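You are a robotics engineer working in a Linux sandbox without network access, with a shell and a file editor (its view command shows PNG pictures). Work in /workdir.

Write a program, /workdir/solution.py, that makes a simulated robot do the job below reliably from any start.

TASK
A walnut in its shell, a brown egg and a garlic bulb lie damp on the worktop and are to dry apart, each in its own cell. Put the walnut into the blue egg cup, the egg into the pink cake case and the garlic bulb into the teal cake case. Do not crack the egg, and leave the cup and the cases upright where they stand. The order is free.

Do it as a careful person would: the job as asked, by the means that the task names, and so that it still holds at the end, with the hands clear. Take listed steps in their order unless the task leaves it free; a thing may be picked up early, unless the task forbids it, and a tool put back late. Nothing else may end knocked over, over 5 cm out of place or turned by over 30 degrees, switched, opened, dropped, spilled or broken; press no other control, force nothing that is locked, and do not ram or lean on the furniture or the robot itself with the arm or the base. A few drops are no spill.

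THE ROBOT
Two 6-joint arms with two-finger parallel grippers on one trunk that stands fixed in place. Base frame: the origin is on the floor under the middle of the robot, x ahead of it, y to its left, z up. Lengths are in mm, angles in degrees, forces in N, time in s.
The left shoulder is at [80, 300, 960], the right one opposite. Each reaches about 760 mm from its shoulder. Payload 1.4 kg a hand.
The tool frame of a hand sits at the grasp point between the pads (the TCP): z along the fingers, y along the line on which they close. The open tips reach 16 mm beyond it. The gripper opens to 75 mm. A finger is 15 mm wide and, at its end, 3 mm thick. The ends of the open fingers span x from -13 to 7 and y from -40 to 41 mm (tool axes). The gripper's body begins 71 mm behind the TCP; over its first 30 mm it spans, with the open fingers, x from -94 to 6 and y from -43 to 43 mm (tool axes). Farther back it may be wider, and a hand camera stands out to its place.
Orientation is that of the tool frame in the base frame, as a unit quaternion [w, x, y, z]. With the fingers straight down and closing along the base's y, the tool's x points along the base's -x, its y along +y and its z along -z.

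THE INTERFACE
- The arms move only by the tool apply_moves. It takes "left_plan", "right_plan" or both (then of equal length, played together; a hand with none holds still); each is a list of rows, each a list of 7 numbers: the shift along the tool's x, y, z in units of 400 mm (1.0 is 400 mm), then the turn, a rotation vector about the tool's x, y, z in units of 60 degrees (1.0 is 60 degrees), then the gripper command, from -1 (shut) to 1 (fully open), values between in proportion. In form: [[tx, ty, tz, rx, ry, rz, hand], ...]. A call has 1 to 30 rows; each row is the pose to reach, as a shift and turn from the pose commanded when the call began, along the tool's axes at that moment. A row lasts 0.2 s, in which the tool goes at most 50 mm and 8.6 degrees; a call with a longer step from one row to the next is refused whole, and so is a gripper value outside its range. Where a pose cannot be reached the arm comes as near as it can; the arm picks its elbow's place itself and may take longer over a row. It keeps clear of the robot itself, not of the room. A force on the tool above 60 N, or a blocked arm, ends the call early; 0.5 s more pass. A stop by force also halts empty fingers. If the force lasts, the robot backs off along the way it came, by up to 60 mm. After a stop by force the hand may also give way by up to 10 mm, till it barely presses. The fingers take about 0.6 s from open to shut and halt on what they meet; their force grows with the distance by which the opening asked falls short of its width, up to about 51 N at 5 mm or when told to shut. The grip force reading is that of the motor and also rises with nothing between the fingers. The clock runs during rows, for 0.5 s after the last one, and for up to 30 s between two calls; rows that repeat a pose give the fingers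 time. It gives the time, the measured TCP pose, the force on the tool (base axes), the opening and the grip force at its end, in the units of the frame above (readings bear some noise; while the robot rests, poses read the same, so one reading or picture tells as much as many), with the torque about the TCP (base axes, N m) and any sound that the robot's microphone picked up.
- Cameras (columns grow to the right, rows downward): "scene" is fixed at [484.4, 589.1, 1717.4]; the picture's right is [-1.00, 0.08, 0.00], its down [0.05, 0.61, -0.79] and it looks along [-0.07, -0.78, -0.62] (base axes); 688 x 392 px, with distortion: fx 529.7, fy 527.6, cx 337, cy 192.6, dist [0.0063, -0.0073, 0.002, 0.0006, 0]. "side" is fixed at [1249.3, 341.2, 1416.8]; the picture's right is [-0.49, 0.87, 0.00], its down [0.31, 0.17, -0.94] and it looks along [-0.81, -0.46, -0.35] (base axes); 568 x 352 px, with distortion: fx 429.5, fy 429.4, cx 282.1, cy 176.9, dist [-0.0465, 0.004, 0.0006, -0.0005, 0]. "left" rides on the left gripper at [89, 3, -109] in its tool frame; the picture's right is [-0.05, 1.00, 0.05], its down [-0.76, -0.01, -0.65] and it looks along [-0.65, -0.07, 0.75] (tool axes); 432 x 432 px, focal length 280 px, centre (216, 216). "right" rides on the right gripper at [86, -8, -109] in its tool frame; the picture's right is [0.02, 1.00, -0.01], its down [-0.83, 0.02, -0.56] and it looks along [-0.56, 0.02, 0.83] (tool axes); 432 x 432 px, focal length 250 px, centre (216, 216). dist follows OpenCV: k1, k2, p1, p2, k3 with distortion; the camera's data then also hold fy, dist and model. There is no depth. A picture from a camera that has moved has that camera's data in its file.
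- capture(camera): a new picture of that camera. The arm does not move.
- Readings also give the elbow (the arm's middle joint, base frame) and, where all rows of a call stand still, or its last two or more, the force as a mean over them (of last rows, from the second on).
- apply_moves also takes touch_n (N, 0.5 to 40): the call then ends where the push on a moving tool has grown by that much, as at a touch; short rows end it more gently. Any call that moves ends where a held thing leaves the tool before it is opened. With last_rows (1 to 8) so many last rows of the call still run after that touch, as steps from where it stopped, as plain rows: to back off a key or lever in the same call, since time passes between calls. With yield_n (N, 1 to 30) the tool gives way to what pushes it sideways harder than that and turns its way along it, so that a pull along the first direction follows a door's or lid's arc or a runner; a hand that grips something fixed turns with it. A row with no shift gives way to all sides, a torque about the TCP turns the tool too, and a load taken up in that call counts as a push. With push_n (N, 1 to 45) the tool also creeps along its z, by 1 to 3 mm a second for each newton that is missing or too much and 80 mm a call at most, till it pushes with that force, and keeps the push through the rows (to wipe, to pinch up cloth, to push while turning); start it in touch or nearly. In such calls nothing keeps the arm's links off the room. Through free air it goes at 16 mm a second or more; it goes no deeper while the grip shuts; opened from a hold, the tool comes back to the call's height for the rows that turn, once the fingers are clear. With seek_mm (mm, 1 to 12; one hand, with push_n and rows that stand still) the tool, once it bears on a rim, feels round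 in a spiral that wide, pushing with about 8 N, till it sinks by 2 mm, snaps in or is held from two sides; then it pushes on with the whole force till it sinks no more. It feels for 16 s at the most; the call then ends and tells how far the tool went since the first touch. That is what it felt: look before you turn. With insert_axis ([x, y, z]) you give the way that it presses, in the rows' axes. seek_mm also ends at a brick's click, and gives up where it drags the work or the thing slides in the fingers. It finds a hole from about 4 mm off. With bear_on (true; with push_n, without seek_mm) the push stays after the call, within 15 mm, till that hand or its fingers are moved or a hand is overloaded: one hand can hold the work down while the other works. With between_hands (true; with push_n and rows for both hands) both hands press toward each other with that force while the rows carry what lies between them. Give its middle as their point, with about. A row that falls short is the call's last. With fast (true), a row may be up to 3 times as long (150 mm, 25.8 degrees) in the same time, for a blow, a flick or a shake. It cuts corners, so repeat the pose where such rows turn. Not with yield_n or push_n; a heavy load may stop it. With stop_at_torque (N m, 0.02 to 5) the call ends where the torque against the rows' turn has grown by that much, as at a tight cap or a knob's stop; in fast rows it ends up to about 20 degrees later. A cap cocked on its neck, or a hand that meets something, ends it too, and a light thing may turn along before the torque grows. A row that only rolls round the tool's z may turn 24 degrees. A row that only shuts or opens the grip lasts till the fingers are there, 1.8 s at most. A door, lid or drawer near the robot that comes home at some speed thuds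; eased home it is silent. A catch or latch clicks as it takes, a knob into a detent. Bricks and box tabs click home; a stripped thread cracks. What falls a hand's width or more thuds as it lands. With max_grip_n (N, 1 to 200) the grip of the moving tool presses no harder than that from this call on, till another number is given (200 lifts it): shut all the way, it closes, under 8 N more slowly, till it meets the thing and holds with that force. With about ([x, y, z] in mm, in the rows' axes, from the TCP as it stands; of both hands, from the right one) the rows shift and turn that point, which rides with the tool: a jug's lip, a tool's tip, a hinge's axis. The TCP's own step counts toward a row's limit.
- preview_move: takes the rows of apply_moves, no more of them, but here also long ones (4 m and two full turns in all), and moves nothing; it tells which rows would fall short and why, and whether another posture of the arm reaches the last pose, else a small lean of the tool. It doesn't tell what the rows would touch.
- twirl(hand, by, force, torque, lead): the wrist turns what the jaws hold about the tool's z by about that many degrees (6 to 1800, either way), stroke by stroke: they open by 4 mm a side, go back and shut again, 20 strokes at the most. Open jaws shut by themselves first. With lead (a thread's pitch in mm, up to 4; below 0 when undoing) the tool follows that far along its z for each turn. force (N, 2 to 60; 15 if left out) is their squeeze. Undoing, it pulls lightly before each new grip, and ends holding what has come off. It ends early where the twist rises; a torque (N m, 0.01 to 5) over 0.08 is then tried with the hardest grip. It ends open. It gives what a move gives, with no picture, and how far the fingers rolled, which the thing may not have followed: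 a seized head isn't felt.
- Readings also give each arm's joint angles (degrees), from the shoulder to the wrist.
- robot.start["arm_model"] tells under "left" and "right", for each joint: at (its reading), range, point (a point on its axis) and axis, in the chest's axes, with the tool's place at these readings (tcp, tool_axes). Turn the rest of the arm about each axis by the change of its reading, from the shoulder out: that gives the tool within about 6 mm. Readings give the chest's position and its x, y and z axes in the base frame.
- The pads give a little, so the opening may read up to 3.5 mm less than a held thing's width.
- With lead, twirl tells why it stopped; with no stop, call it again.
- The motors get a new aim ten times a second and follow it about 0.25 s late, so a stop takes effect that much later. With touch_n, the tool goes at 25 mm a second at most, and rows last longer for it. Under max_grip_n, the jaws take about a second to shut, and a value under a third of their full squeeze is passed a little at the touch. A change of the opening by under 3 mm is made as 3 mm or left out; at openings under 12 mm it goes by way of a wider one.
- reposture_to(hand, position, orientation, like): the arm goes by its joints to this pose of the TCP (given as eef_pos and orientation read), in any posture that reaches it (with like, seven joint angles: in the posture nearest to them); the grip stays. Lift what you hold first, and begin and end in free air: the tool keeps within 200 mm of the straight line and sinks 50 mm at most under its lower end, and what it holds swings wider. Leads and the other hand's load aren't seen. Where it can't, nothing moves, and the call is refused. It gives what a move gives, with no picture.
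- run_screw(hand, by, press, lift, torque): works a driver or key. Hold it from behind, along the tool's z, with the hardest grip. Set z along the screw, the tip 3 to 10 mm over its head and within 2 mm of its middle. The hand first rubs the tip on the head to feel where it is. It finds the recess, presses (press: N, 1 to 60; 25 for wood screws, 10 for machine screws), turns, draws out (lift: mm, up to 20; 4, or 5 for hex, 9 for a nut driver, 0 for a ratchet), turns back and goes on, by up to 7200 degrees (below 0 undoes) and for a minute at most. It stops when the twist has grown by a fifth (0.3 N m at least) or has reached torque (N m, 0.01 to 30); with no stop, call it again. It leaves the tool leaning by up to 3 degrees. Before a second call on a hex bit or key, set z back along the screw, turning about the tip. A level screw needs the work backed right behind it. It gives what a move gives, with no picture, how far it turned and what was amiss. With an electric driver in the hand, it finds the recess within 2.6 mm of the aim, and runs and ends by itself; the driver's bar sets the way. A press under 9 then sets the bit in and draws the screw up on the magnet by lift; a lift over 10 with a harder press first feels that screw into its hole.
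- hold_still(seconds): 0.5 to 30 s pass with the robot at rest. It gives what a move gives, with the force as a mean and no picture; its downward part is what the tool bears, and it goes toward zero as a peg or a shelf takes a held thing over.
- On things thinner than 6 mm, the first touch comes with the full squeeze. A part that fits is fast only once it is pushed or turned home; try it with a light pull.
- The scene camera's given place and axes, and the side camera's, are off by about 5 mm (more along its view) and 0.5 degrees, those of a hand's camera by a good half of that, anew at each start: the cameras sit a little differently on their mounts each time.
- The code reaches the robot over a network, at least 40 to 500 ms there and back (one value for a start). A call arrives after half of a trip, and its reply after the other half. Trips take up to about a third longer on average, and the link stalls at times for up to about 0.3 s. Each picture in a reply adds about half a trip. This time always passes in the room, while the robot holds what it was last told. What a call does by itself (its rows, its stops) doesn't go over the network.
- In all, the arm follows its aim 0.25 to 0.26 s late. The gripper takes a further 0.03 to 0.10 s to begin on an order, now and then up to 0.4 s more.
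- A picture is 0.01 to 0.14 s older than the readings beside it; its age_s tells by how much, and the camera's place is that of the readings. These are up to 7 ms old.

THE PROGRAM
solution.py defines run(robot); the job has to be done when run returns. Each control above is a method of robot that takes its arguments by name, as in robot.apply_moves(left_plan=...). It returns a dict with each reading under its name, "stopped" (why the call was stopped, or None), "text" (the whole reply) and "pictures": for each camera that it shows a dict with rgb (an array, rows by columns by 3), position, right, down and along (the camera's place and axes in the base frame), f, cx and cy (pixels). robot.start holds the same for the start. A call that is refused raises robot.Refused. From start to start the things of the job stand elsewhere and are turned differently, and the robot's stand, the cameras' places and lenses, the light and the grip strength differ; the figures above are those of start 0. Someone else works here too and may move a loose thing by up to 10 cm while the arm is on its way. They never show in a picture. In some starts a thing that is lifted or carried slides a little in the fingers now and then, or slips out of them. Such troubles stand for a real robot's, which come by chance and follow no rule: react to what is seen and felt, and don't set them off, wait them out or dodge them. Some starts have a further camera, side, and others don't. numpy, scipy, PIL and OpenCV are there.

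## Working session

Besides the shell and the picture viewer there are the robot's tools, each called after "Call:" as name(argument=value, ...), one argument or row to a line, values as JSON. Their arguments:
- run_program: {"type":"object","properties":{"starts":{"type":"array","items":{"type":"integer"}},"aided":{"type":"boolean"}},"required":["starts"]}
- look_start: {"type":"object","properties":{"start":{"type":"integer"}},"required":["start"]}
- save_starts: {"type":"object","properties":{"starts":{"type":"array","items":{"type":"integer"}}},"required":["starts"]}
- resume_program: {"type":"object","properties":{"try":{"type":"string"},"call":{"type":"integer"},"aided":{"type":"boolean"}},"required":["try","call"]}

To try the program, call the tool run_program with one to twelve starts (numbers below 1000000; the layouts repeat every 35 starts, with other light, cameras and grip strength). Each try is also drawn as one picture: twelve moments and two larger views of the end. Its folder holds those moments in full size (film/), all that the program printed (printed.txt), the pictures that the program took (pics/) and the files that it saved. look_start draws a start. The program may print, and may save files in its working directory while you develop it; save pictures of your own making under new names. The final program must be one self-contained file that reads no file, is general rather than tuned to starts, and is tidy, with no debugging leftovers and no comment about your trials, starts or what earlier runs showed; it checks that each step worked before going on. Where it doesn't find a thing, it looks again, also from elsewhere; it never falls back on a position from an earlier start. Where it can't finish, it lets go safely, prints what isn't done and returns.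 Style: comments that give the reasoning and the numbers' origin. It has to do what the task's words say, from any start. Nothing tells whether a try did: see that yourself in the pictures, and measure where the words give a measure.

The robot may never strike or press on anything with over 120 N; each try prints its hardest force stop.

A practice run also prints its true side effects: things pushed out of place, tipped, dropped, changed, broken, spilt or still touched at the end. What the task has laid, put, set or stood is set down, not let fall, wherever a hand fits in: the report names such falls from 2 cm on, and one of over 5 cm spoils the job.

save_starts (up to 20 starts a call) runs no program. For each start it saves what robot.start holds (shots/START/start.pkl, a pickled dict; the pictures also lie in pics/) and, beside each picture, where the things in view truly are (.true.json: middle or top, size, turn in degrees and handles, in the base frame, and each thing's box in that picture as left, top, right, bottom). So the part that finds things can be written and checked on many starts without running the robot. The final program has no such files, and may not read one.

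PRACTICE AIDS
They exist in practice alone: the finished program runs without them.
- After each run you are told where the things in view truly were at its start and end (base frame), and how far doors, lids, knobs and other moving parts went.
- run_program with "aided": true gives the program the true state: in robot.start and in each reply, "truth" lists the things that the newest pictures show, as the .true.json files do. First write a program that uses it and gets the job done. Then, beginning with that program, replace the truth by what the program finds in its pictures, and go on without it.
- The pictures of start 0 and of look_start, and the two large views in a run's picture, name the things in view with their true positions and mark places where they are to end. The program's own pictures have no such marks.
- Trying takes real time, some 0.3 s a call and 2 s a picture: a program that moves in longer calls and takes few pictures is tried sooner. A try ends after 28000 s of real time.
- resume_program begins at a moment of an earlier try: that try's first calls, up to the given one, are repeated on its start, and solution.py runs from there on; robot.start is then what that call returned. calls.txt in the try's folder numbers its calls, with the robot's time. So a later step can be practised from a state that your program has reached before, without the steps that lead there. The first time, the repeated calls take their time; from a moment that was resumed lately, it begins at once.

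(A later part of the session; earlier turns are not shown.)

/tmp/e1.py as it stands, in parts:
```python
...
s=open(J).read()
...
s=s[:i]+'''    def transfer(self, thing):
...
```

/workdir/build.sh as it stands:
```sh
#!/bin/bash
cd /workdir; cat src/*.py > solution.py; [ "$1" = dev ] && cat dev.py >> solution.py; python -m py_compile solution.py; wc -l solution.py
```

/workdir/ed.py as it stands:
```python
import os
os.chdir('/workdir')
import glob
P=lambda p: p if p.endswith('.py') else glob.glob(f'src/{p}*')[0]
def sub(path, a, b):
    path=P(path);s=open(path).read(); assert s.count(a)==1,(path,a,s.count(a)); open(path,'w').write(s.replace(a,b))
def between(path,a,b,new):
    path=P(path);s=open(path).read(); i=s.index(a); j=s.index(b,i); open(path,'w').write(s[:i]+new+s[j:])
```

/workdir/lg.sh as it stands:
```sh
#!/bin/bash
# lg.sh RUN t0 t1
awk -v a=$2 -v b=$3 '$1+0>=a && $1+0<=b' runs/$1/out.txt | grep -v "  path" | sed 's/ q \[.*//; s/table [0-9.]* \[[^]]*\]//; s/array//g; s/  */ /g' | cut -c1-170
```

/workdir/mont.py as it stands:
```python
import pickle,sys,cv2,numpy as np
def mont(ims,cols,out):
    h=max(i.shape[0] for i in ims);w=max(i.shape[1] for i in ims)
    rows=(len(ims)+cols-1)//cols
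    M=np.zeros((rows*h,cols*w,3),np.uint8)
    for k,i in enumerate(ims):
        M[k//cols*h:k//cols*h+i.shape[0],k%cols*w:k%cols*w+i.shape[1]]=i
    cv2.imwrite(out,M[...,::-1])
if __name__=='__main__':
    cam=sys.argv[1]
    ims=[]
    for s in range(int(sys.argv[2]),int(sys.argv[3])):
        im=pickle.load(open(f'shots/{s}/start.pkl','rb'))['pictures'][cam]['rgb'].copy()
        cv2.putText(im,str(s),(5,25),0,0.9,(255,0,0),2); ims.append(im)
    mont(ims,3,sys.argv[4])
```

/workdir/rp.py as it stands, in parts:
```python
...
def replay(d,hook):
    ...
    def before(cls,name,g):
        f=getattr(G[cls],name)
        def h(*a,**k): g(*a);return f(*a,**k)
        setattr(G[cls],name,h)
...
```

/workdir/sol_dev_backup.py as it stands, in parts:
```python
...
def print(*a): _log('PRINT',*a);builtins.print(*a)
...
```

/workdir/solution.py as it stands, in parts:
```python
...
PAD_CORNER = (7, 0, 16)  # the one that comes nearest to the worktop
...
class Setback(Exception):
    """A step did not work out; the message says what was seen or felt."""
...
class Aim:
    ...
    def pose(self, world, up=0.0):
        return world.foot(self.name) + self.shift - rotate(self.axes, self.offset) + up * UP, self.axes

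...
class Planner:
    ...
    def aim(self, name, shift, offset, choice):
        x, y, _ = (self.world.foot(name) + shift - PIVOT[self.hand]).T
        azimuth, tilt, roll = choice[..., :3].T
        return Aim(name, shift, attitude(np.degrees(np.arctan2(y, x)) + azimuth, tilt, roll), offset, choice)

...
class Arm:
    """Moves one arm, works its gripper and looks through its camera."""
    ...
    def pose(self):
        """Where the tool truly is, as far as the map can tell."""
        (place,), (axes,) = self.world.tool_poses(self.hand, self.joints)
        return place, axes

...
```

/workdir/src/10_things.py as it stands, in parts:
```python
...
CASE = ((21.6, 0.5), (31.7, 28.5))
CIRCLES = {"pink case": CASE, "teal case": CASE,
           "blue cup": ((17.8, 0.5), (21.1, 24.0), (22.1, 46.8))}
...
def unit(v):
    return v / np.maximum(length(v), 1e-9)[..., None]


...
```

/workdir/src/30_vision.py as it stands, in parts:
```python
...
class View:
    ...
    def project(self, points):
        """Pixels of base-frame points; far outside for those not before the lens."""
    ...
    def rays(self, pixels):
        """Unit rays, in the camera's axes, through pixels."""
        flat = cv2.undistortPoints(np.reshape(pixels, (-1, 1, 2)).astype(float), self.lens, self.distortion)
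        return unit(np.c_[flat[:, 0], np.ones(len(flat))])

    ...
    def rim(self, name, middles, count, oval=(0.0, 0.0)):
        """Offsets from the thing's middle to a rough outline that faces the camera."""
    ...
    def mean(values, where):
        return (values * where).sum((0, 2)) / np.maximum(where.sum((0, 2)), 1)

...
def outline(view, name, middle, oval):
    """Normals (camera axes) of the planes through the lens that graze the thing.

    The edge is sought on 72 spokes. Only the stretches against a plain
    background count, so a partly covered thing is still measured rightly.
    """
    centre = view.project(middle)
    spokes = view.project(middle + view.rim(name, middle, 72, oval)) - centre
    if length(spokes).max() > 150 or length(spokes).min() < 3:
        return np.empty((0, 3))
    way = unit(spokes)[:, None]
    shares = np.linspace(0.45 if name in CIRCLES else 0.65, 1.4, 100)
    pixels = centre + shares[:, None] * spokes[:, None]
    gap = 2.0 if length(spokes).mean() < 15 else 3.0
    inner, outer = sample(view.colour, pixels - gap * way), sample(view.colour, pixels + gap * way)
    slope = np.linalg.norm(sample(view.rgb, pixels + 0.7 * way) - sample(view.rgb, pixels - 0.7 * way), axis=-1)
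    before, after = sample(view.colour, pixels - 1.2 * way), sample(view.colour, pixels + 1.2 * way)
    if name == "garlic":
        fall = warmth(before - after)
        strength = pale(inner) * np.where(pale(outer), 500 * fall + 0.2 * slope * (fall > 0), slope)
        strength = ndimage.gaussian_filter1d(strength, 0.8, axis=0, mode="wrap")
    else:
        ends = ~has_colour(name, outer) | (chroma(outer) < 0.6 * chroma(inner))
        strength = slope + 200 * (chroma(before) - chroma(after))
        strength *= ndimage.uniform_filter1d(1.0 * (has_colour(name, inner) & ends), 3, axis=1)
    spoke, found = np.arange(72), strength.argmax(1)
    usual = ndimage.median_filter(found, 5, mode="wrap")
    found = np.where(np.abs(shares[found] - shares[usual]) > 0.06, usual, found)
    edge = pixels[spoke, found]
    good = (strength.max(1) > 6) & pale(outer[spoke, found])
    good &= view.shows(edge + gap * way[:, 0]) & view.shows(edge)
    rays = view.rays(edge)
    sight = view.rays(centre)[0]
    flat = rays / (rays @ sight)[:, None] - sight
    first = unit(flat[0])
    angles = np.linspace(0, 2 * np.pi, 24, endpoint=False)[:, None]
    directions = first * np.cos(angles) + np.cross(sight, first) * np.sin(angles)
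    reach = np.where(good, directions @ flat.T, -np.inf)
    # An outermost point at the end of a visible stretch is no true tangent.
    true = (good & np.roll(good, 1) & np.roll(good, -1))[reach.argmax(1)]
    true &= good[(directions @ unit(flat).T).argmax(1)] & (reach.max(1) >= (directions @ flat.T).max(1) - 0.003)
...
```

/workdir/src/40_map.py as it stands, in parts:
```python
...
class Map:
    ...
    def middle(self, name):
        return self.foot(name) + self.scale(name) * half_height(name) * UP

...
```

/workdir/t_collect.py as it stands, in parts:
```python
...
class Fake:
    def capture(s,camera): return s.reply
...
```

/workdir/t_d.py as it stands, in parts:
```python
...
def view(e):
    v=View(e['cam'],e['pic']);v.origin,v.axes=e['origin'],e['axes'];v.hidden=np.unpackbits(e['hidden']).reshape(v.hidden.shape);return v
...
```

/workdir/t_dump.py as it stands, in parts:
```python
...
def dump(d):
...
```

```bash
cd /workdir && awk '$1+0>=85 && $1+0<=106' runs/032_start38/out.txt | cut -c1-190; awk '$1+0>=120 && $1+0<=142' runs/032_start156/out.txt | cut -c1-190; cat x_far.py; cat fw.sh
```

```text
86   settle err [-1.1 -0.1 -1.8] Fz -1.9 
89   fingers (0,) 44.9 13.3 tcp [ 561.5 -283.    23.2] rlic@570,-284,20/0
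91   settle err [ 0.5 -0.9 -0.5] Fz -2.3 rlic@566,-284,30/0
91   load [-2.3 -0.   5.6] 44.9
91 VIEW 18 right ...p.. table 918.5 [ 0.1 -0.1  0.   0.6  0.7 -0.6]  
91 PLAN release teal case right r 709 [  2.7  64.6 -13.   50.    0.2] slope 12 w 51.9 strain [0.] gaps [2.6 2.6] q [  8.7  61.5  36.3  16.9  -3.  -13.4] 0.2s
91   carry [ 9 11 13 11 13 13 11 13 22 39 45 45 42] 0.1s
94   travel err [-79.3 -11.9 -35. ] rlic@684,-207,28/20
94   load [-1.8 -0.   5.1] 44.9
94 VIEW 19 right ...... table 918.5 [ 0.1 -0.1  0.   0.6  0.7 -0.6]  
94 PLAN release teal case right r 708 [  4.   64.3 -12.1  49.5   0.8] slope 11 w 51.9 strain [0.] gaps [2.6 2.5] q [  8.4  62.   35.2  17.8  -4.5 -13.2] 0.1s
94   carry [ 7 16 24 31 37 42 44 45 45 45 45 45 41] 0.1s
96   travel err [-5.3  1.5 -1.7] rlic@755,-187,63/34
96   load [-1.2 -0.   5.7] 44.9
96 VIEW 20 right ...... table 918.5 [ 0.1 -0.1  0.   0.6  0.7 -0.6]  
96 PLAN release teal case right r 709 [  4.   64.2 -11.7  48.4   0.6] slope 10 w 51.9 strain [0.] gaps [2.5 2.6] q [  8.4  62.1  34.9  18.1  -4.5 -12.8] 0.1s
98   settle err [-0.5  0.3 -0.9] Fz -3.0 rlic@760,-189,59/34
100   settle err [ 2.3 -1.  -0.2] Fz -2.0 rlic@762,-189,52/34
100 REL garlic true [-0.9  7.2 52. ] est-true [ 2.1 -6.5 -3.9] first-true [ 2.2 -6.1 -1.7]
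101   fingers (51.9,) 51.9 0.0 tcp [ 755.7 -194.1   52.2] rlic@776,-210,22/29 case@772,-211,16/0
102   fingers (48.699999999999996,) 48.8 0.0 tcp [ 755.9 -194.    51.9] 
105   settle err [ 5.9 -2.3  0.5] Fz 2.5 
105 VIEW 21 right ...... table 918.5 [ 0.1 -0.1  0.   0.6  0.7 -0.6]  
105   FILLED right garlic True 1.0
105 PLAN look pink case right r 552 [  0.1  28.1 -58.8  12.9   0.  120.7] slope 24 w 75.0 strain [0.] gaps [91.6 78. ] q [ 22.8  36.2  46.   69.4   2.  -53.2] 0.1s
121   settle err [1.8 1.  2.1] Fz 2.8 
121 VIEW 32 right ..e.gt table 901.8 [-0.7  0.2  0.1 -0.1 -2.6 -0.1]  
124   settle err [0.3 0.2 0.3] Fz 2.9 
126   fingers (0,) 40.3 16.4 tcp [ 583.5 -314.7   24.9] rlic@586,-315,20/0
128   settle err [ 0.9 -1.1 -0.9] Fz 1.7 rlic@583,-316,28/0
128   load [ 0.  -0.   6.8] 40.3
128 VIEW 33 right ..e..t table 901.6 [-0.7  0.2  0.1 -0.1 -2.5 -0.2]  rlic@583,-316,29/0
128 PLAN release teal case right r 726 [  7.4  68.9 -28.7  50.6   1. ] slope 27 w 47.3 strain [0.] gaps [2.6 2.6] q [  0.9  64.4  38.2   8.3  -3.7 -30.8] 0.2s
128   carry [ 9 13 11 11 13 13 13 13 21 37 43 43 42] 0.1s
131   travel err [-64.3  21.6 -30.1] rlic@720,-283,31/25
131   load [-0.  -0.   7.6] 40.2
131 VIEW 34 right w..... table 901.5 [-1.   0.2  0.1 -0.1 -2.4 -0.2]  
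131 PLAN release teal case right r 727 [  8.   68.5 -27.8  50.    1. ] slope 26 w 47.2 strain [0.] gaps [2.6 2.5] q [  1.   64.6  37.6   9.2  -4.6 -30.3] 0.2s
131   carry [12 20 28 34 39 40 43 43 43 43 43 43 42] 0.1s
133   travel err [-2.4  1.7 -4.5] rlic@787,-293,57/42
133   load [-0.  -0.   7.6] 40.2
133 VIEW 35 right ...... table 901.5 [-1.   0.2  0.1 -0.1 -2.4 -0.2]  
133 PLAN release teal case right r 727 [  8.   68.5 -27.8  50.    1. ] slope 26 w 47.2 strain [0.] gaps [2.6 2.5] q [  1.   64.6  37.6   9.2  -4.6 -30.3] 0.2s
133   settle err [-2.3  1.7  0.6] Fz -1.2 
137   settle err [-1.7 -0.9  1.8] Fz 0.9 rlic@787,-296,51/41
137 REL garlic true [-2.1 12.  51. ] est-true [-2.1 -8.5  0.7] first-true [-3.4 -8.3  2. ]
138   fingers (47.2,) 47.2 0.1 tcp [ 778.2 -303.4   55. ] rlic@787,-304,21/29 case@790,-305,15/0
139   fingers (44.0,) 44.2 0.0 tcp [ 778.  -303.5   54.9] 
141   settle err [ 5.  -1.6 -5. ] Fz 1.1 
141 VIEW 36 right ...... table 901.5 [-1.   0.2  0.1 -0.1 -2.4 -0.2]  
141   FILLED right garlic True 1.0
141 PLAN look pink case right r 509 [ -0.1  28.   -3.4  14.8   0.  126.6] slope 2 w 75.0 strain [0.] gaps [114.4  90.6] q [21.4 28.7 57.5 65.5  2.7 -2.8] 0.1s

_k=[0]
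def _shot(s,r,a,t):
    if s.pose()[0][2]-s.world.table<42 and s.width<40:
        rep=s.robot.capture(camera=s.hand);im=rep['pictures'][s.hand]['rgb'][100:260,136:296].copy();im=cv2.resize(im,None,fx=1.4,fy=1.4,interpolation=cv2.INTER_CUBIC);_k[0]+=1
        p,A=s.pose();x=(s.world.middle('walnut')-p)@A if 'walnut' in s.world.stays else np.zeros(3)
        cv2.putText(im,f"{_k[0]} w{s.width:.0f} {x.round()}",(4,16),0,.5,(255,0,0),2);cv2.imwrite(f'x{_k[0]:03d}.png',im[...,::-1]);_log('X',_k[0],x,s.width,_tr())
_wrap(Arm,'settle',_shot);_wrap(Arm,'set_fingers',_shot)
def _end(*a): raise SystemError
_wrap(Job,'transfer',lambda s,*a:(print('FETCHED'),_end()) if 'walnut' in s.fetched else 0)
TRIES=3
traceback.format_exc=lambda f=traceback.format_exc:'' if 'SystemError' in f() else f()
_wrap(Job,'recover',lambda s,*a:_end() if s.setbacks['walnut']>=3 else 0)
for d in runs/$1*; do echo $d; grep -E "grasp walnut|X |PRINT|lnut@" $d/out.txt | sed 's/ q \[.*//; s/table [0-9.]* \[[^]]*\]//; s/array//g; s/  */ /g; s/PLAN grasp walnut//; s/(np.float64[^ ]*//' | grep -v "0. 0. 0." | cut -c1-130 | tail -n +2 | head -${2:-14}; done
```

```bash
cd /workdir && python - <<'E'
import cv2,numpy as np
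a=[cv2.imread(f'runs/032_start{s}/v{n:03d}.jpg') for s,n in((38,18),(38,19),(38,20),(156,33),(156,34),(156,35))]
cv2.imwrite('v/a.png',np.vstack([np.hstack(a[:3]),np.hstack(a[3:])]))
E
```

```text
(no output)
```

View /workdir/v/a.png

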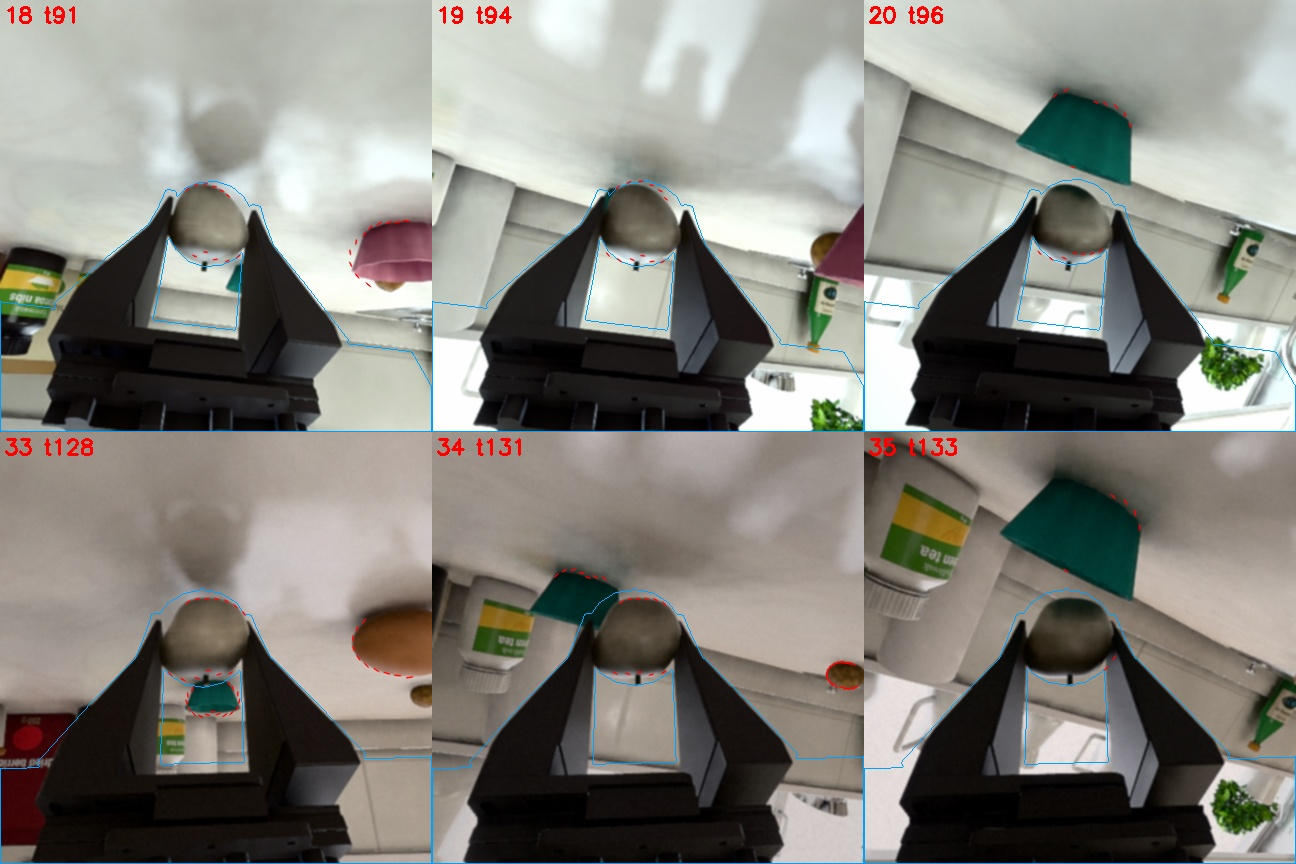

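```bash
cd /workdir && cat rp.py; cat t_rel.py; cat vs.py
```

```text
import sys,pickle,copy,glob,os,re,numpy as np
np.set_printoptions(precision=1,suppress=True,linewidth=200)
ORD=['walnut','blue cup','egg','pink case','garlic','teal case']
def replay(d,hook):
    src=open(d+'/solution.py').read();base,rest=src.split('# ---- dev instrumentation')
    G={'__name__':'__main__'};exec(base,G)
    start,log=pickle.load(open(d+'/log.pkl','rb'));S={'i':0,'t':0,'T':dict(zip(ORD,start.get('truth',[])))}
    class R:
        Refused=KeyError
        def __getattr__(s,k):
            def f(**kw):
                while log[S['i']][0]!=k: 
                    assert log[S['i']][0]=='capture';S['i']+=1
                S['i']+=1;S['t']=log[S['i']-1][2].get('time',S['t']);return log[S['i']-1][2]
            return f
    r=R();r.start=start;G['print']=lambda *a:0
    def before(cls,name,g):
        f=getattr(G[cls],name)
        def h(*a,**k): g(*a);return f(*a,**k)
        setattr(G[cls],name,h)
    hook(G,S,before)
    try: G['run'](r)
    except (IndexError,AssertionError) as e: pass
import glob,re,sys,numpy as np
np.set_printoptions(precision=1,suppress=True)
R={}
for f in sorted(glob.glob('runs/0*/out.txt')):
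    if f[5:8]<sys.argv[1]: continue
    for l in open(f):
        if ' REL ' in l and 'first' in l:
            v=[list(map(float,x.split())) for x in re.findall(r'\[([^\]]*)\]',l)]
            if np.abs(v[1]).max()<30: R.setdefault(l.split()[2],[]).append(v)
            if np.abs(np.array(v[1])-v[2])[2]>5 or np.hypot(*v[0][:2])>7: print(f[5:-8],l.strip())
for k,v in R.items():
    v=np.array(v);print(k,len(v),*[f'{n} {v[:,i].mean(0)}+-{v[:,i].std(0)}' for i,n in enumerate(('true','est','first'))])
    d=v[:,1,0]-v[:,2,0];print('  best share',-(d@v[:,2,0])/(d@d), np.polyfit(d,-v[:,2,0],1))
import sys,glob,cv2
from mont import mont
d=sys.argv[1];ids=[]
for a in sys.argv[2:]:
    a=list(map(int,a.split('-')));ids+=list(range(a[0],a[-1]+1))
ims=[cv2.imread(f'runs/{d}/v{i:03d}.jpg') for i in ids];ims=[i[...,::-1] for i in ims if i is not None]
w=432 if len(ims)<=8 else 320
ims=[cv2.resize(i,(w,int(i.shape[0]*w/i.shape[1])),interpolation=cv2.INTER_AREA) for i in ims]
mont(ims,min(len(ims),4 if len(ims)<=8 else 5),'v/a.png')
```

```bash
cd /workdir && cat > t_co.py <<'E'
from rp import *
from multiprocessing import Pool
def one(d):
    out=[]
    def hook(G,S,before):
        st={}
        before('Map','take_in',lambda m,v,*a: st.update(m=m))
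        o=G['outline']
        def outline(view,name,middle,oval):
            N=o(view,name,middle,oval);m=st.get('m')
            if view.camera in('left','right') and m and m.held and G['JOBS'][m.held]==name:
                out.append((d,S['t'],name,{k:(v.astype(np.float16) if k in('rgb','colour') else copy.copy(v)) for k,v in view.__dict__.items()},middle,m.middle(name),len(N)))
            return N
        G['outline']=outline
    replay(d,hook);return out
if __name__=='__main__':
    D=sum(Pool(2).map(one,sorted(glob.glob('runs/027_*')+glob.glob('runs/032_*'))),[])
    pickle.dump(D,open('co.pkl','wb'))
    for d in sorted({x[0] for x in D}): print(d[5:],' '.join(f"{x[2][0]}{x[6]}" for x in D if x[0]==d))
E
OMP_NUM_THREADS=1 timeout 570 python t_co.py
```

```text
027_start105 p14 t24 t24 t17 b7 b16
027_start106 t17 t17 p15 p12 b11 b16
027_start107 t12 p9 b22 b21
027_start21 t10 b0 b17 p8 p17
027_start22 t14 t15 t17 p17 p18 p14 b15 b16
027_start24 t17 t13 t15 b10 b10 p14 p19
027_start25 t11 t10 p10 b9 b9
027_start27 t15 t14 p18 p14 b0 b18
027_start29 t15 t15 t16 p9 b12
027_start30 t17 t18 t8 b12 b14 b14 p0 p10
027_start33 t12 p14 p16 b16 b11 b24
027_start34 t15 t14 t17 p11 p10 b0 b17
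032_start156 t16 t7 t5 p12 p10
032_start38 t8 p9 p14 p13 b10 b12
032_start39 b3 b15 t11 p0 p10 p11 t9
032_start40 t15 b14 p0 p10
032_start41 b4 b18 t14 t7 t15 p6 p11
032_start42 t17 t7 t12 b18 p9 p10
032_start43 t19 t19 t11 p13 p14 p11 b12 b19
032_start44 b9 b18 t6 p17
032_start45 t6 p0 p16 p9 b15
032_start46 t15 p14 p15 b11 b15
032_start47 t14 t12 t19 b14 b18 p0 p8
032_start66 t2 t7 t13 p10 p6 b12 b21
```

```bash
cd /workdir && cat > t_co2.py <<'E'
import pickle,sys,glob,numpy as np,cv2
from mont import mont
src=''.join(open(f).read() for f in sorted(glob.glob('src/*.py')))
src=src.replace("    rays = view.rays(edge)\n","    view.dbg=edge,good,centre\n    rays = view.rays(edge)\n")
G={'__name__':'__main__'};exec(src,G);unit=G['unit']
D=pickle.load(open('co.pkl','rb'));ims=[];C=[]
for d,t,name,dic,mid,mm,n0 in D:
    v=G['View'].__new__(G['View']);v.__dict__.update({k:(x.astype(np.float32) if k in('rgb','colour') else x) for k,x in dic.items()})
    N=G['outline'](v,name,mid,(0,0));C.append((n0,len(N)))
    if n0<9 and hasattr(v,'dbg'):
        im=cv2.resize(np.clip(v.rgb,0,255).astype(np.uint8),None,fx=2,fy=2);e,g,c0=v.dbg;c=unit((mid-v.origin)@v.axes)
        for p,ok in zip(e,g): cv2.circle(im,tuple(np.rint(2*p+.5).astype(int)),2,(255,255,0) if ok else (0,0,255),-1)
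        for n in N:
            tt=unit(c-n*(n@c));w=np.cross(n,tt)*.015
            cv2.line(im,*[tuple(np.rint(2*x+.5).astype(int)) for x in v.project(v.origin+100*np.array([tt-w,tt+w])@v.axes.T)],(255,0,0),2)
        im=cv2.getRectSubPix(im,(380,300),tuple(2*c0));cv2.putText(im,f"{d[-6:]} {n0}>{len(N)}",(4,22),0,.7,(255,0,0),2);ims.append(im)
C=np.array(C);print(len(C),(C<9).sum(0),C.mean(0),C[C[:,1]<9].tolist())
mont(ims[:16],4,'v/a.png')
E
python t_co2.py
```

```text
144 [25 25] [12.47916667 12.42361111] [[7, 6], [0, 0], [8, 8], [0, 0], [8, 8], [0, 0], [0, 0], [7, 7], [5, 5], [8, 8], [3, 3], [0, 0], [0, 0], [4, 4], [7, 7], [6, 6], [7, 7], [6, 6], [6, 6], [0, 0], [0, 0], [8, 8], [2, 2], [7, 7], [6, 6]]
```

View /workdir/v/a.png

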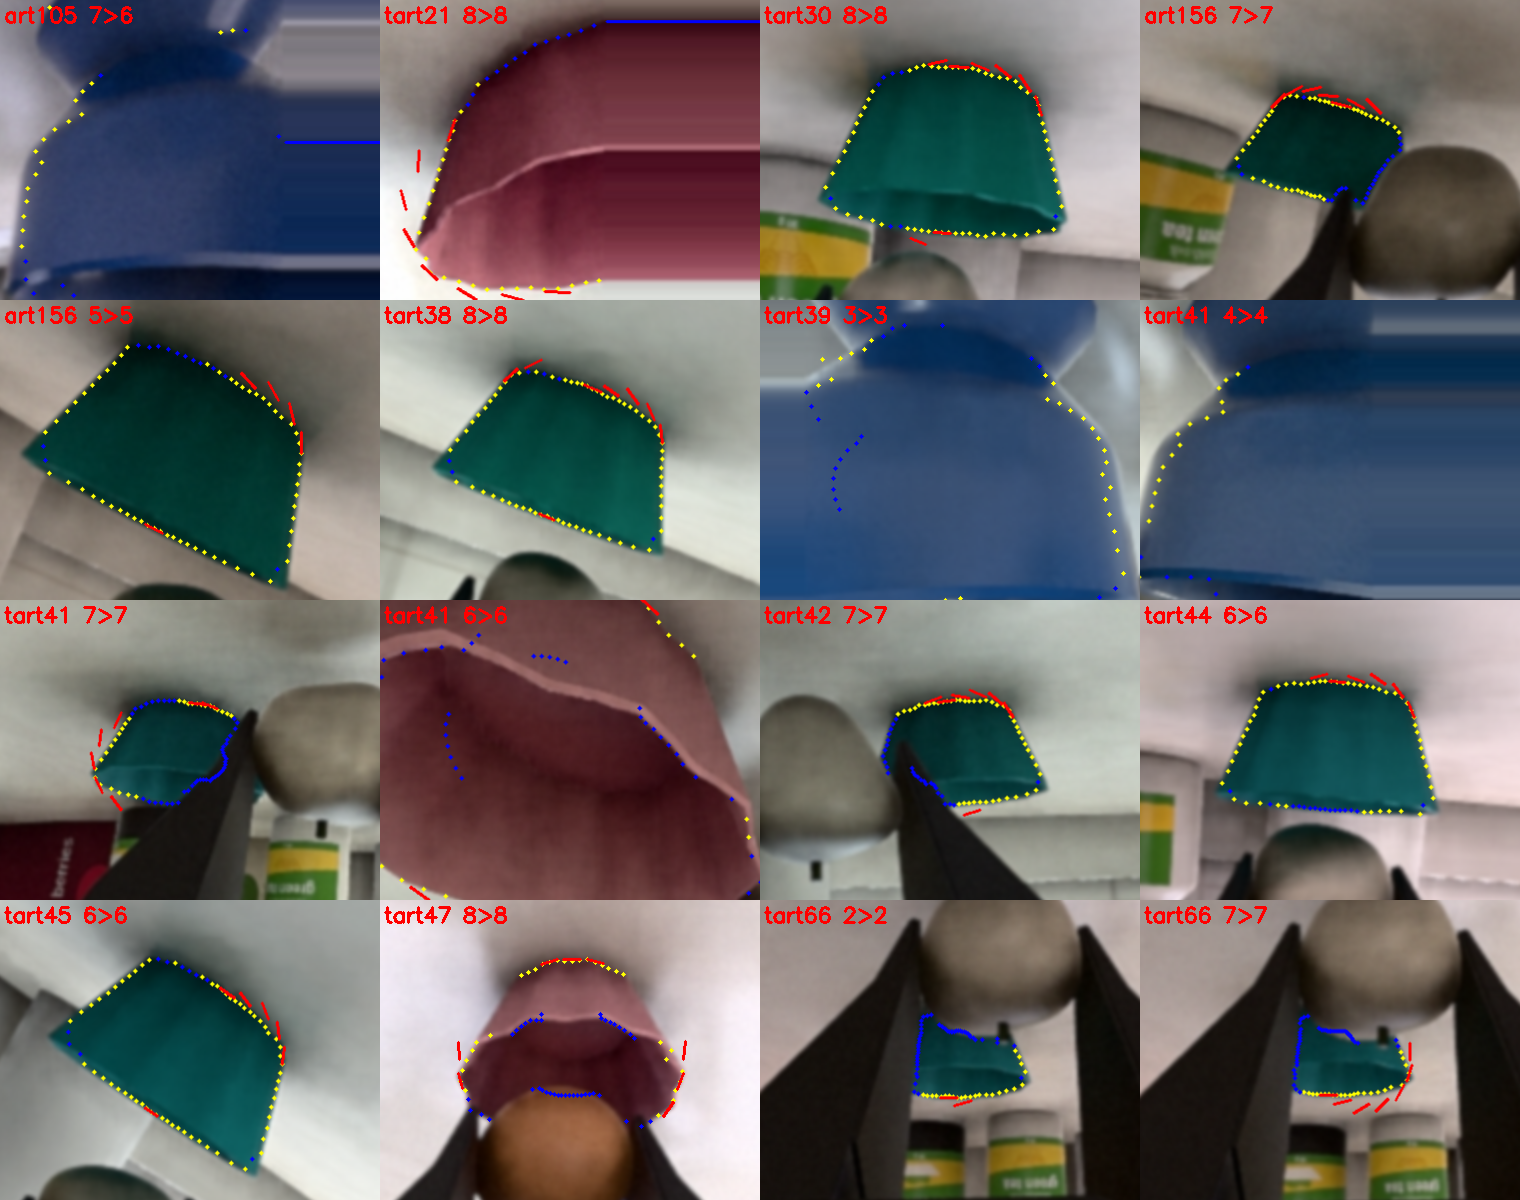

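```bash
cd /workdir && cp -r src old/src_032 && python - <<'E'
from ed import *
sub('30','''    The edge is sought on 72 spokes. Only the stretches against a plain
    background count, so a partly covered thing is still measured rightly.
    """
    centre = view.project(middle)
    spokes = view.project(middle + view.rim(name, middle, 72, oval)) - centre
''','''    The edge is sought on spokes. Only the stretches against a plain
    background count, so a partly covered thing is still measured rightly.
    """
    centre = view.project(middle)
    # Seen from under 20 degrees, a case's rim ends in sharp corners that must not be smoothed away.
    pointed = CIRCLES.get(name) == CASE and unit(view.origin - middle)[2] < 0.35
    spokes = view.project(middle + view.rim(name, middle, 144 if pointed else 72, oval)) - centre
''')
sub('30','''    spoke, found = np.arange(72), strength.argmax(1)
    usual = ndimage.median_filter(found, 5, mode="wrap")
    found = np.where(np.abs(shares[found] - shares[usual]) > 0.06, usual, found)
''','''    spoke, found = np.arange(len(spokes)), strength.argmax(1)
    usual = ndimage.median_filter(found, 5, mode="wrap")
    found = np.where(np.abs(shares[found] - shares[usual]) > (0.15 if pointed else 0.06), usual, found)
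''')
E
python t_co2.py
```

```text
144 [25 20] [12.47916667 13.13888889] [[7, 6], [0, 0], [8, 8], [0, 0], [0, 0], [0, 0], [7, 7], [3, 3], [11, 8], [0, 0], [0, 0], [4, 4], [7, 7], [6, 6], [0, 0], [0, 0], [8, 8], [2, 3], [7, 7], [6, 6]]
```

View /workdir/v/a.png

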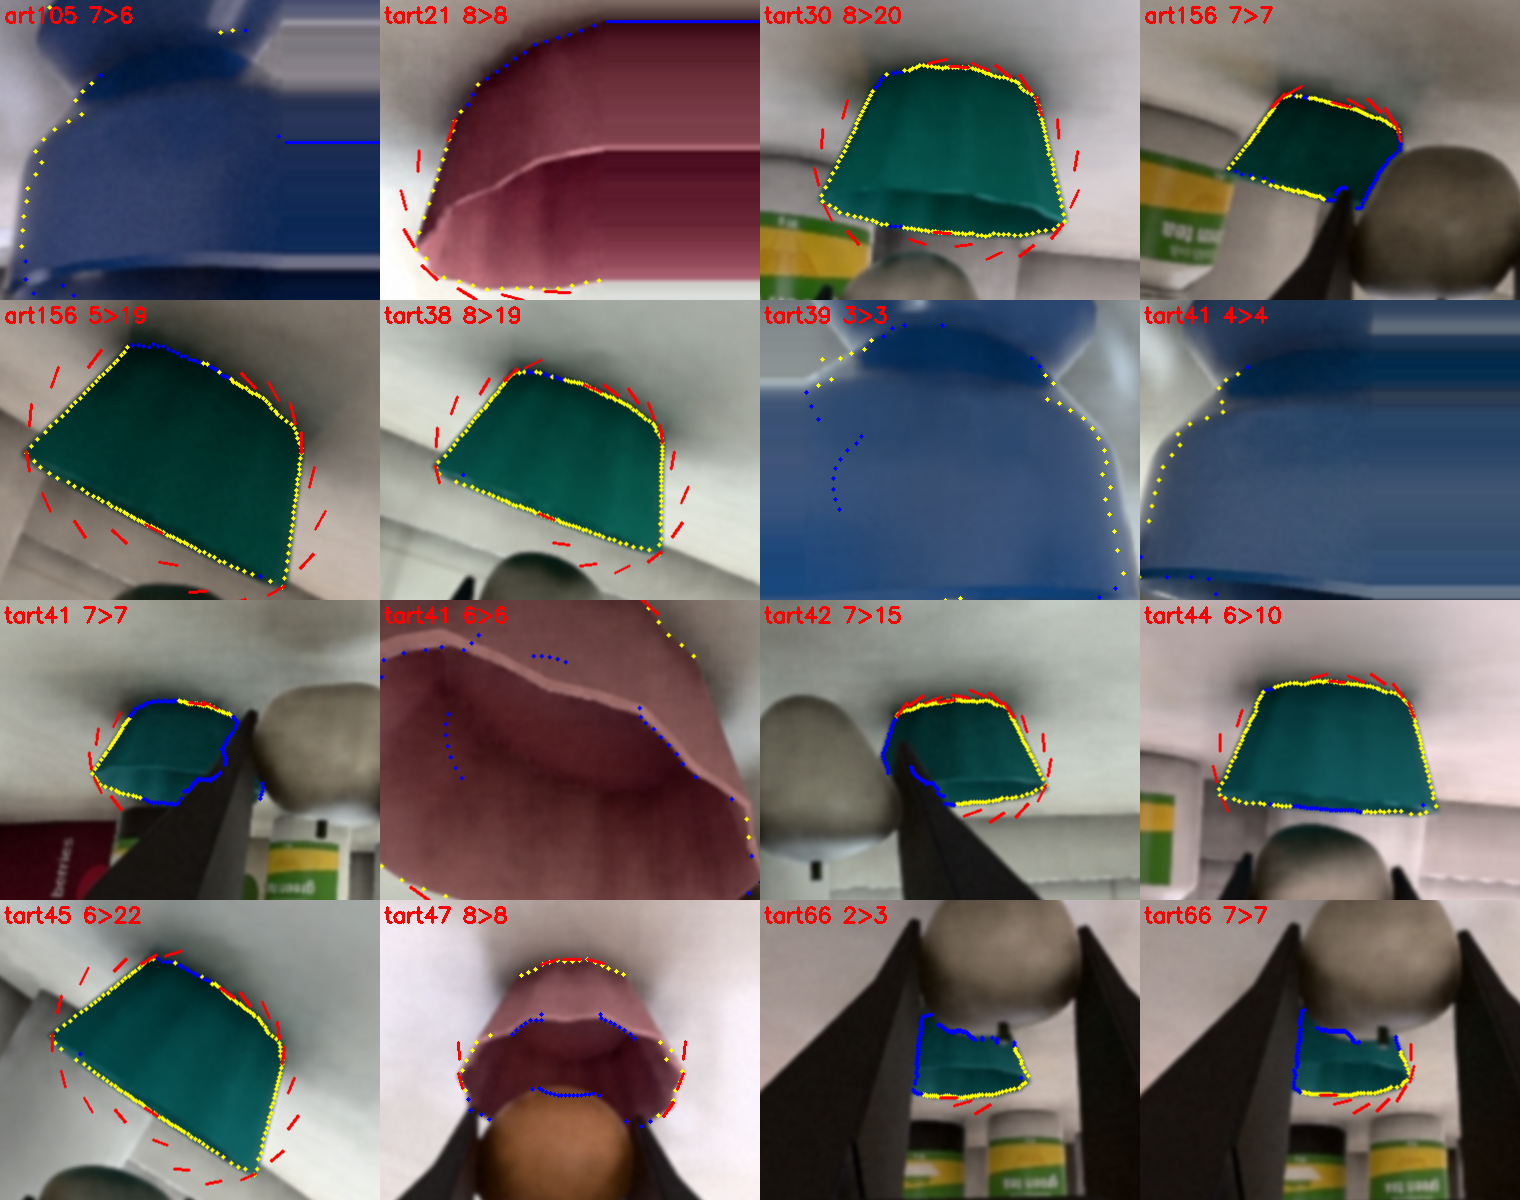

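```bash
cd /workdir && ./lg.sh 032_start39 96 128 | grep -v "settle err.*Fz [-0-9.]* $" ; ./lg.sh 032_start41 88 118 | grep -v "settle err.*Fz [-0-9.]* $"; grep -h "REL egg" runs/027*/out.txt runs/032*/out.txt
```

```text
96 VIEW 27 right ..ep.. 
96 PLAN grasp egg right r 606 [-15.4 39.4 7.7 -1. 0. 6. 11. ] slope 5 w 43.1 strain [0.] gaps [ 5.7 23. ]
100 VIEW 28 right ..e.gt 
100 PLAN grasp egg right r 606 [-16.1 39.3 7.7 -1. 0. 6. 11. ] slope 5 w 43.3 strain [0.] gaps [ 5.8 22.9]
105 VIEW 29 right ..epg. 
107 VIEW 30 right ..e... 
111 fingers (0,) 40.9 10.1 tcp [613.2 -55.7 26.8] egg@628,-55,19/23
113 settle err [-1.9 -1.1 -3.2] Fz -3.5 egg@623,-57,26/24
113 load [-0.2 -0. 7.9] 40.9
113 VIEW 31 right ....gt 
113 PLAN release pink case right r 518 [-2.5 28.6 -0.1 42.7 0.1] slope 0 w 47.9 strain [0.] gaps [32.2 2.5]
113 carry [ 7 11 11 11 11 11 12 13 25 38 45 43 35] 0.1s
116 travel err [ 59.3 -48.9 -26.3] egg@608,-136,26/30
116 load [-1. -0. 9.2] 40.9
116 VIEW 32 right ...pg. 
116 PLAN release pink case right r 519 [-0.6 28.3 0. 42. 0. ] slope 0 w 47.9 strain [0.] gaps [32.2 2.5]
116 carry [20 26 33 38 42 43 45 46 47 42 39 38 34] 0.2s
118 travel err [ 1.2 -4.5 -5.2] egg@549,-94,47/32 case@539,-90,16/3
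118 load [-0.1 -0. 9.9] 40.9
118 VIEW 33 right ...pgt 
118 PLAN release pink case right r 520 [-1.9 28.2 -0.1 40.9 0.1] slope 0 w 47.9 strain [0.] gaps [32.1 2.5]
121 settle err [-0.5 -0.1 -1.6] Fz -2.5 egg@548,-87,47/31
124 settle err [-0.2 -0.3 -1.5] Fz -1.9 egg@548,-87,40/32 case@542,-89,20/12
124 REL egg true [ 6.3 -0.6 40. ] est-true [-6.8 0.5 -0.8] first-true [-9.4 0.6 1.7]
125 fingers (47.9,) 47.9 0.0 tcp [530.9 -92. 48.2] egg@536,-90,28/22 case@533,-89,15/0
126 fingers (44.699999999999996,) 44.8 0.0 tcp [531.3 -91.8 48.3] 
128 VIEW 34 right ....gt 
128 FILLED right egg True 1.0
128 PLAN look teal case right r 694 [ 0.9 39.3 -97.6 10.1 0. 124. ] slope 39 w 75.0 strain [0.] gaps [70.8 36.5]
92 VIEW 25 right ..e... 
92 PLAN grasp egg right r 613 [-29.6 41.8 16.3 -1. 0. 6. 11. ] slope 11 w 44.1 strain [0.] gaps [ 3.2 16. ]
96 VIEW 26 right ..e... 
99 VIEW 27 right ..e... 
105 fingers (0,) 43.3 16.4 tcp [ 662.5 -215.9 20.5] egg@673,-221,21/12
106 settle err [ 0.4 0.6 -3.8] Fz -0.2 egg@670,-221,26/12
106 load [-4.5 0. 2.8] 43.1
106 VIEW 28 right ...... 
106 PLAN release pink case right r 473 [ 5. 28.6 -0. 48.8 0.2] slope 0 w 50.1 strain [0.] gaps [31.8 2.5]
106 carry [ 8 11 11 11 13 11 14 19 35 42 46 44 41] 0.1s
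109 travel err [ 70.2 27.1 -34.2] egg@604,-181,25/12
109 load [-4.5 0. 3.5] 43.1
109 VIEW 29 right ...... 
109 PLAN release pink case right r 473 [ 4.7 28.2 0. 48.3 0. ] slope 0 w 50.1 strain [0.] gaps [31.8 2.5]
109 carry [16 25 32 37 42 43 42 46 44 44 44 44 40] 0.1s
111 travel err [-1.9 1.1 -6.6] egg@533,-201,51/17
111 load [-4.6 0. 3.4] 43.1
111 VIEW 30 right ...p.. egg@533,-201,52/17
111 PLAN release pink case right r 474 [-1. 28.5 0.1 48.4 0. ] slope 0 w 50.1 strain [0.] gaps [31.7 2.5]
112 settle err [-0.6 1.8 -1.3] Fz -2.7 egg@534,-203,53/16
113 settle err [-1. 0.7 -0. ] Fz -3.2 egg@534,-204,48/16
113 REL egg true [ 4.1 0.2 48. ] est-true [-5. 0.9 0.2] first-true [-5.8 0.9 -0.2]
114 fingers (50.1,) 50.2 0.0 tcp [ 519.5 -204.4 49.7] egg@517,-206,28/19 case@515,-205,15/0
115 fingers (47.0,) 47.1 0.1 tcp [ 518.8 -204.2 49.4] 
117 VIEW 31 right ...... 
117 FILLED right egg True 1.0
38 REL egg true [ 1.  1. 44.] est-true [-0.6 -0.4 -0.6] first-true [ 5.  -0.3 -1.3]
150 REL egg true [ 7.5  1.6 48. ] est-true [-7.1 -1.1  1.8] first-true [-1.4 -1.  -0.2]
82 REL egg true [-3.6 -0.5 49. ] est-true [ 2.8  0.2 -1.2] first-true [ 2.1  0.2 -1.1]
148 REL egg true [ 3.2  4.  43. ] est-true [-2.8 -3.6 -0.2] first-true [-0.7 -3.5 -1. ]
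102 REL egg true [ 4.3  2.6 40. ] est-true [-5.1 -2.   3.7] first-true [ 0.4 -1.9  2.6]
139 REL egg true [ 5.6 -0.4 45. ] est-true [-5.3  0.3  0.1] first-true [-3.1  0.3 -1. ]
71 REL egg true [-2.2  0.1 46. ] est-true [ 0.9 -0.1  0.7] first-true [-0.3 -0.1  1. ]
69 REL egg true [ 7.  -1.2 46. ] est-true [-7.5  1.5  1. ] first-true [ 3.9  1.  -0.5]
91 REL egg true [ 7.9 -1.5 51. ] est-true [-8.4  1.9  4.4] first-true [-6.1  1.7 -0.5]
181 REL egg true [ 1.3  1.8 48. ] est-true [-2.2 -1.6 -0.8] first-true [-2.3 -1.6 -1.4]
72 REL egg true [ 5.4  1.5 44. ] est-true [-6.1 -0.4  1.7] first-true [-1.5 -0.1  1.3]
120 REL egg true [ 3.5  2.  48. ] est-true [-2.6 -1.9  1.1] first-true [-1.8 -1.9  1.4]
175 REL egg true [ 1.6  1.5 46. ] est-true [-1.9 -0.8 -3.1] first-true [-2.7 -0.9 -1.9]
136 REL egg true [ 0.3  1.  46. ] est-true [-0.  -0.6  0.6] first-true [ 1.6 -0.6  0.6]
124 REL egg true [ 6.3 -0.6 40. ] est-true [-6.8  0.5 -0.8] first-true [-9.4  0.6  1.7]
135 REL egg true [ 3.1 -0.4 45. ] est-true [-3.8  0.5  0.4] first-true [-4.9  0.5  0.8]
113 REL egg true [ 4.1  0.2 48. ] est-true [-5.   0.9  0.2] first-true [-5.8  0.9 -0.2]
194 REL egg true [ 1.1 -2.6 43. ] est-true [-1.1  2.  -0.5] first-true [-0.8  2.  -0. ]
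73 REL egg true [-3.1  0.4 45. ] est-true [ 1.7 -1.1 -1.7] first-true [ 2.9 -1.1 -1.1]
129 REL egg true [ 0.6  0.8 46. ] est-true [-1.2 -0.7 -0.1] first-true [-0.8 -0.7 -0.1]
142 REL egg true [ 4.1  0.  48. ] est-true [-2.6  0.5 -0.5] first-true [-2.7  0.4 -0. ]
111 REL egg true [-2.1 -0.6 46. ] est-true [ 1.8  0.2 -1.2] first-true [2.3 0.2 0. ]
138 REL egg true [ 5.7 -2.7 45. ] est-true [-6.6  2.8  2.6] first-true [-10.5   2.8  -0.4]
176 REL egg true [-1.5 -1.7 49. ] est-true [1.5 2.5 0.1] first-true [ 3.3  2.6 -0.9]
```

```bash
cd /workdir && python - <<'E'
from ed import *
between('70','''            beyond = ((world.middle''','''                raise Setback(f"the {aim.name} lies {beyond''','''            offsets = np.array([(world.middle(aim.name) - place) @ axes, aim.offset])
            beyond, planned = (offsets - PAD_CORNER) @ unit(np.array([3, 0, 2]))
            # 5 mm off its middle, a walnut's shell slants by 20 degrees and may be squeezed
            # out of reach. That is risked only where a new approach could hardly do better.
            if beyond > 5 + max(planned, 0.5 * self.setbacks[aim.name]):
''')
E
cat > x_side.py <<'E'

_lg2=Arm.let_go;_SD=[]
def _let2(s):
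    if s.load.name in s.world.placed:
        P={c:s.robot.capture(camera=c)['pictures'][c] for c in('scene','side') if c in s.robot.start['pictures']}
        _SD.append(dict(P=P,world=copy.deepcopy(s.world.__dict__),load=copy.deepcopy(s.load.__dict__),pose=s.pose(),width=s.width,truth=_S['truth'],hand=s.hand,z=_S['z']))
        pickle.dump(_SD,open('side.pkl','wb'))
    _lg2(s)
Arm.let_go=_let2
E
./build.sh dev; cat x_side.py >> solution.py
```

```text
1476 solution.py
```

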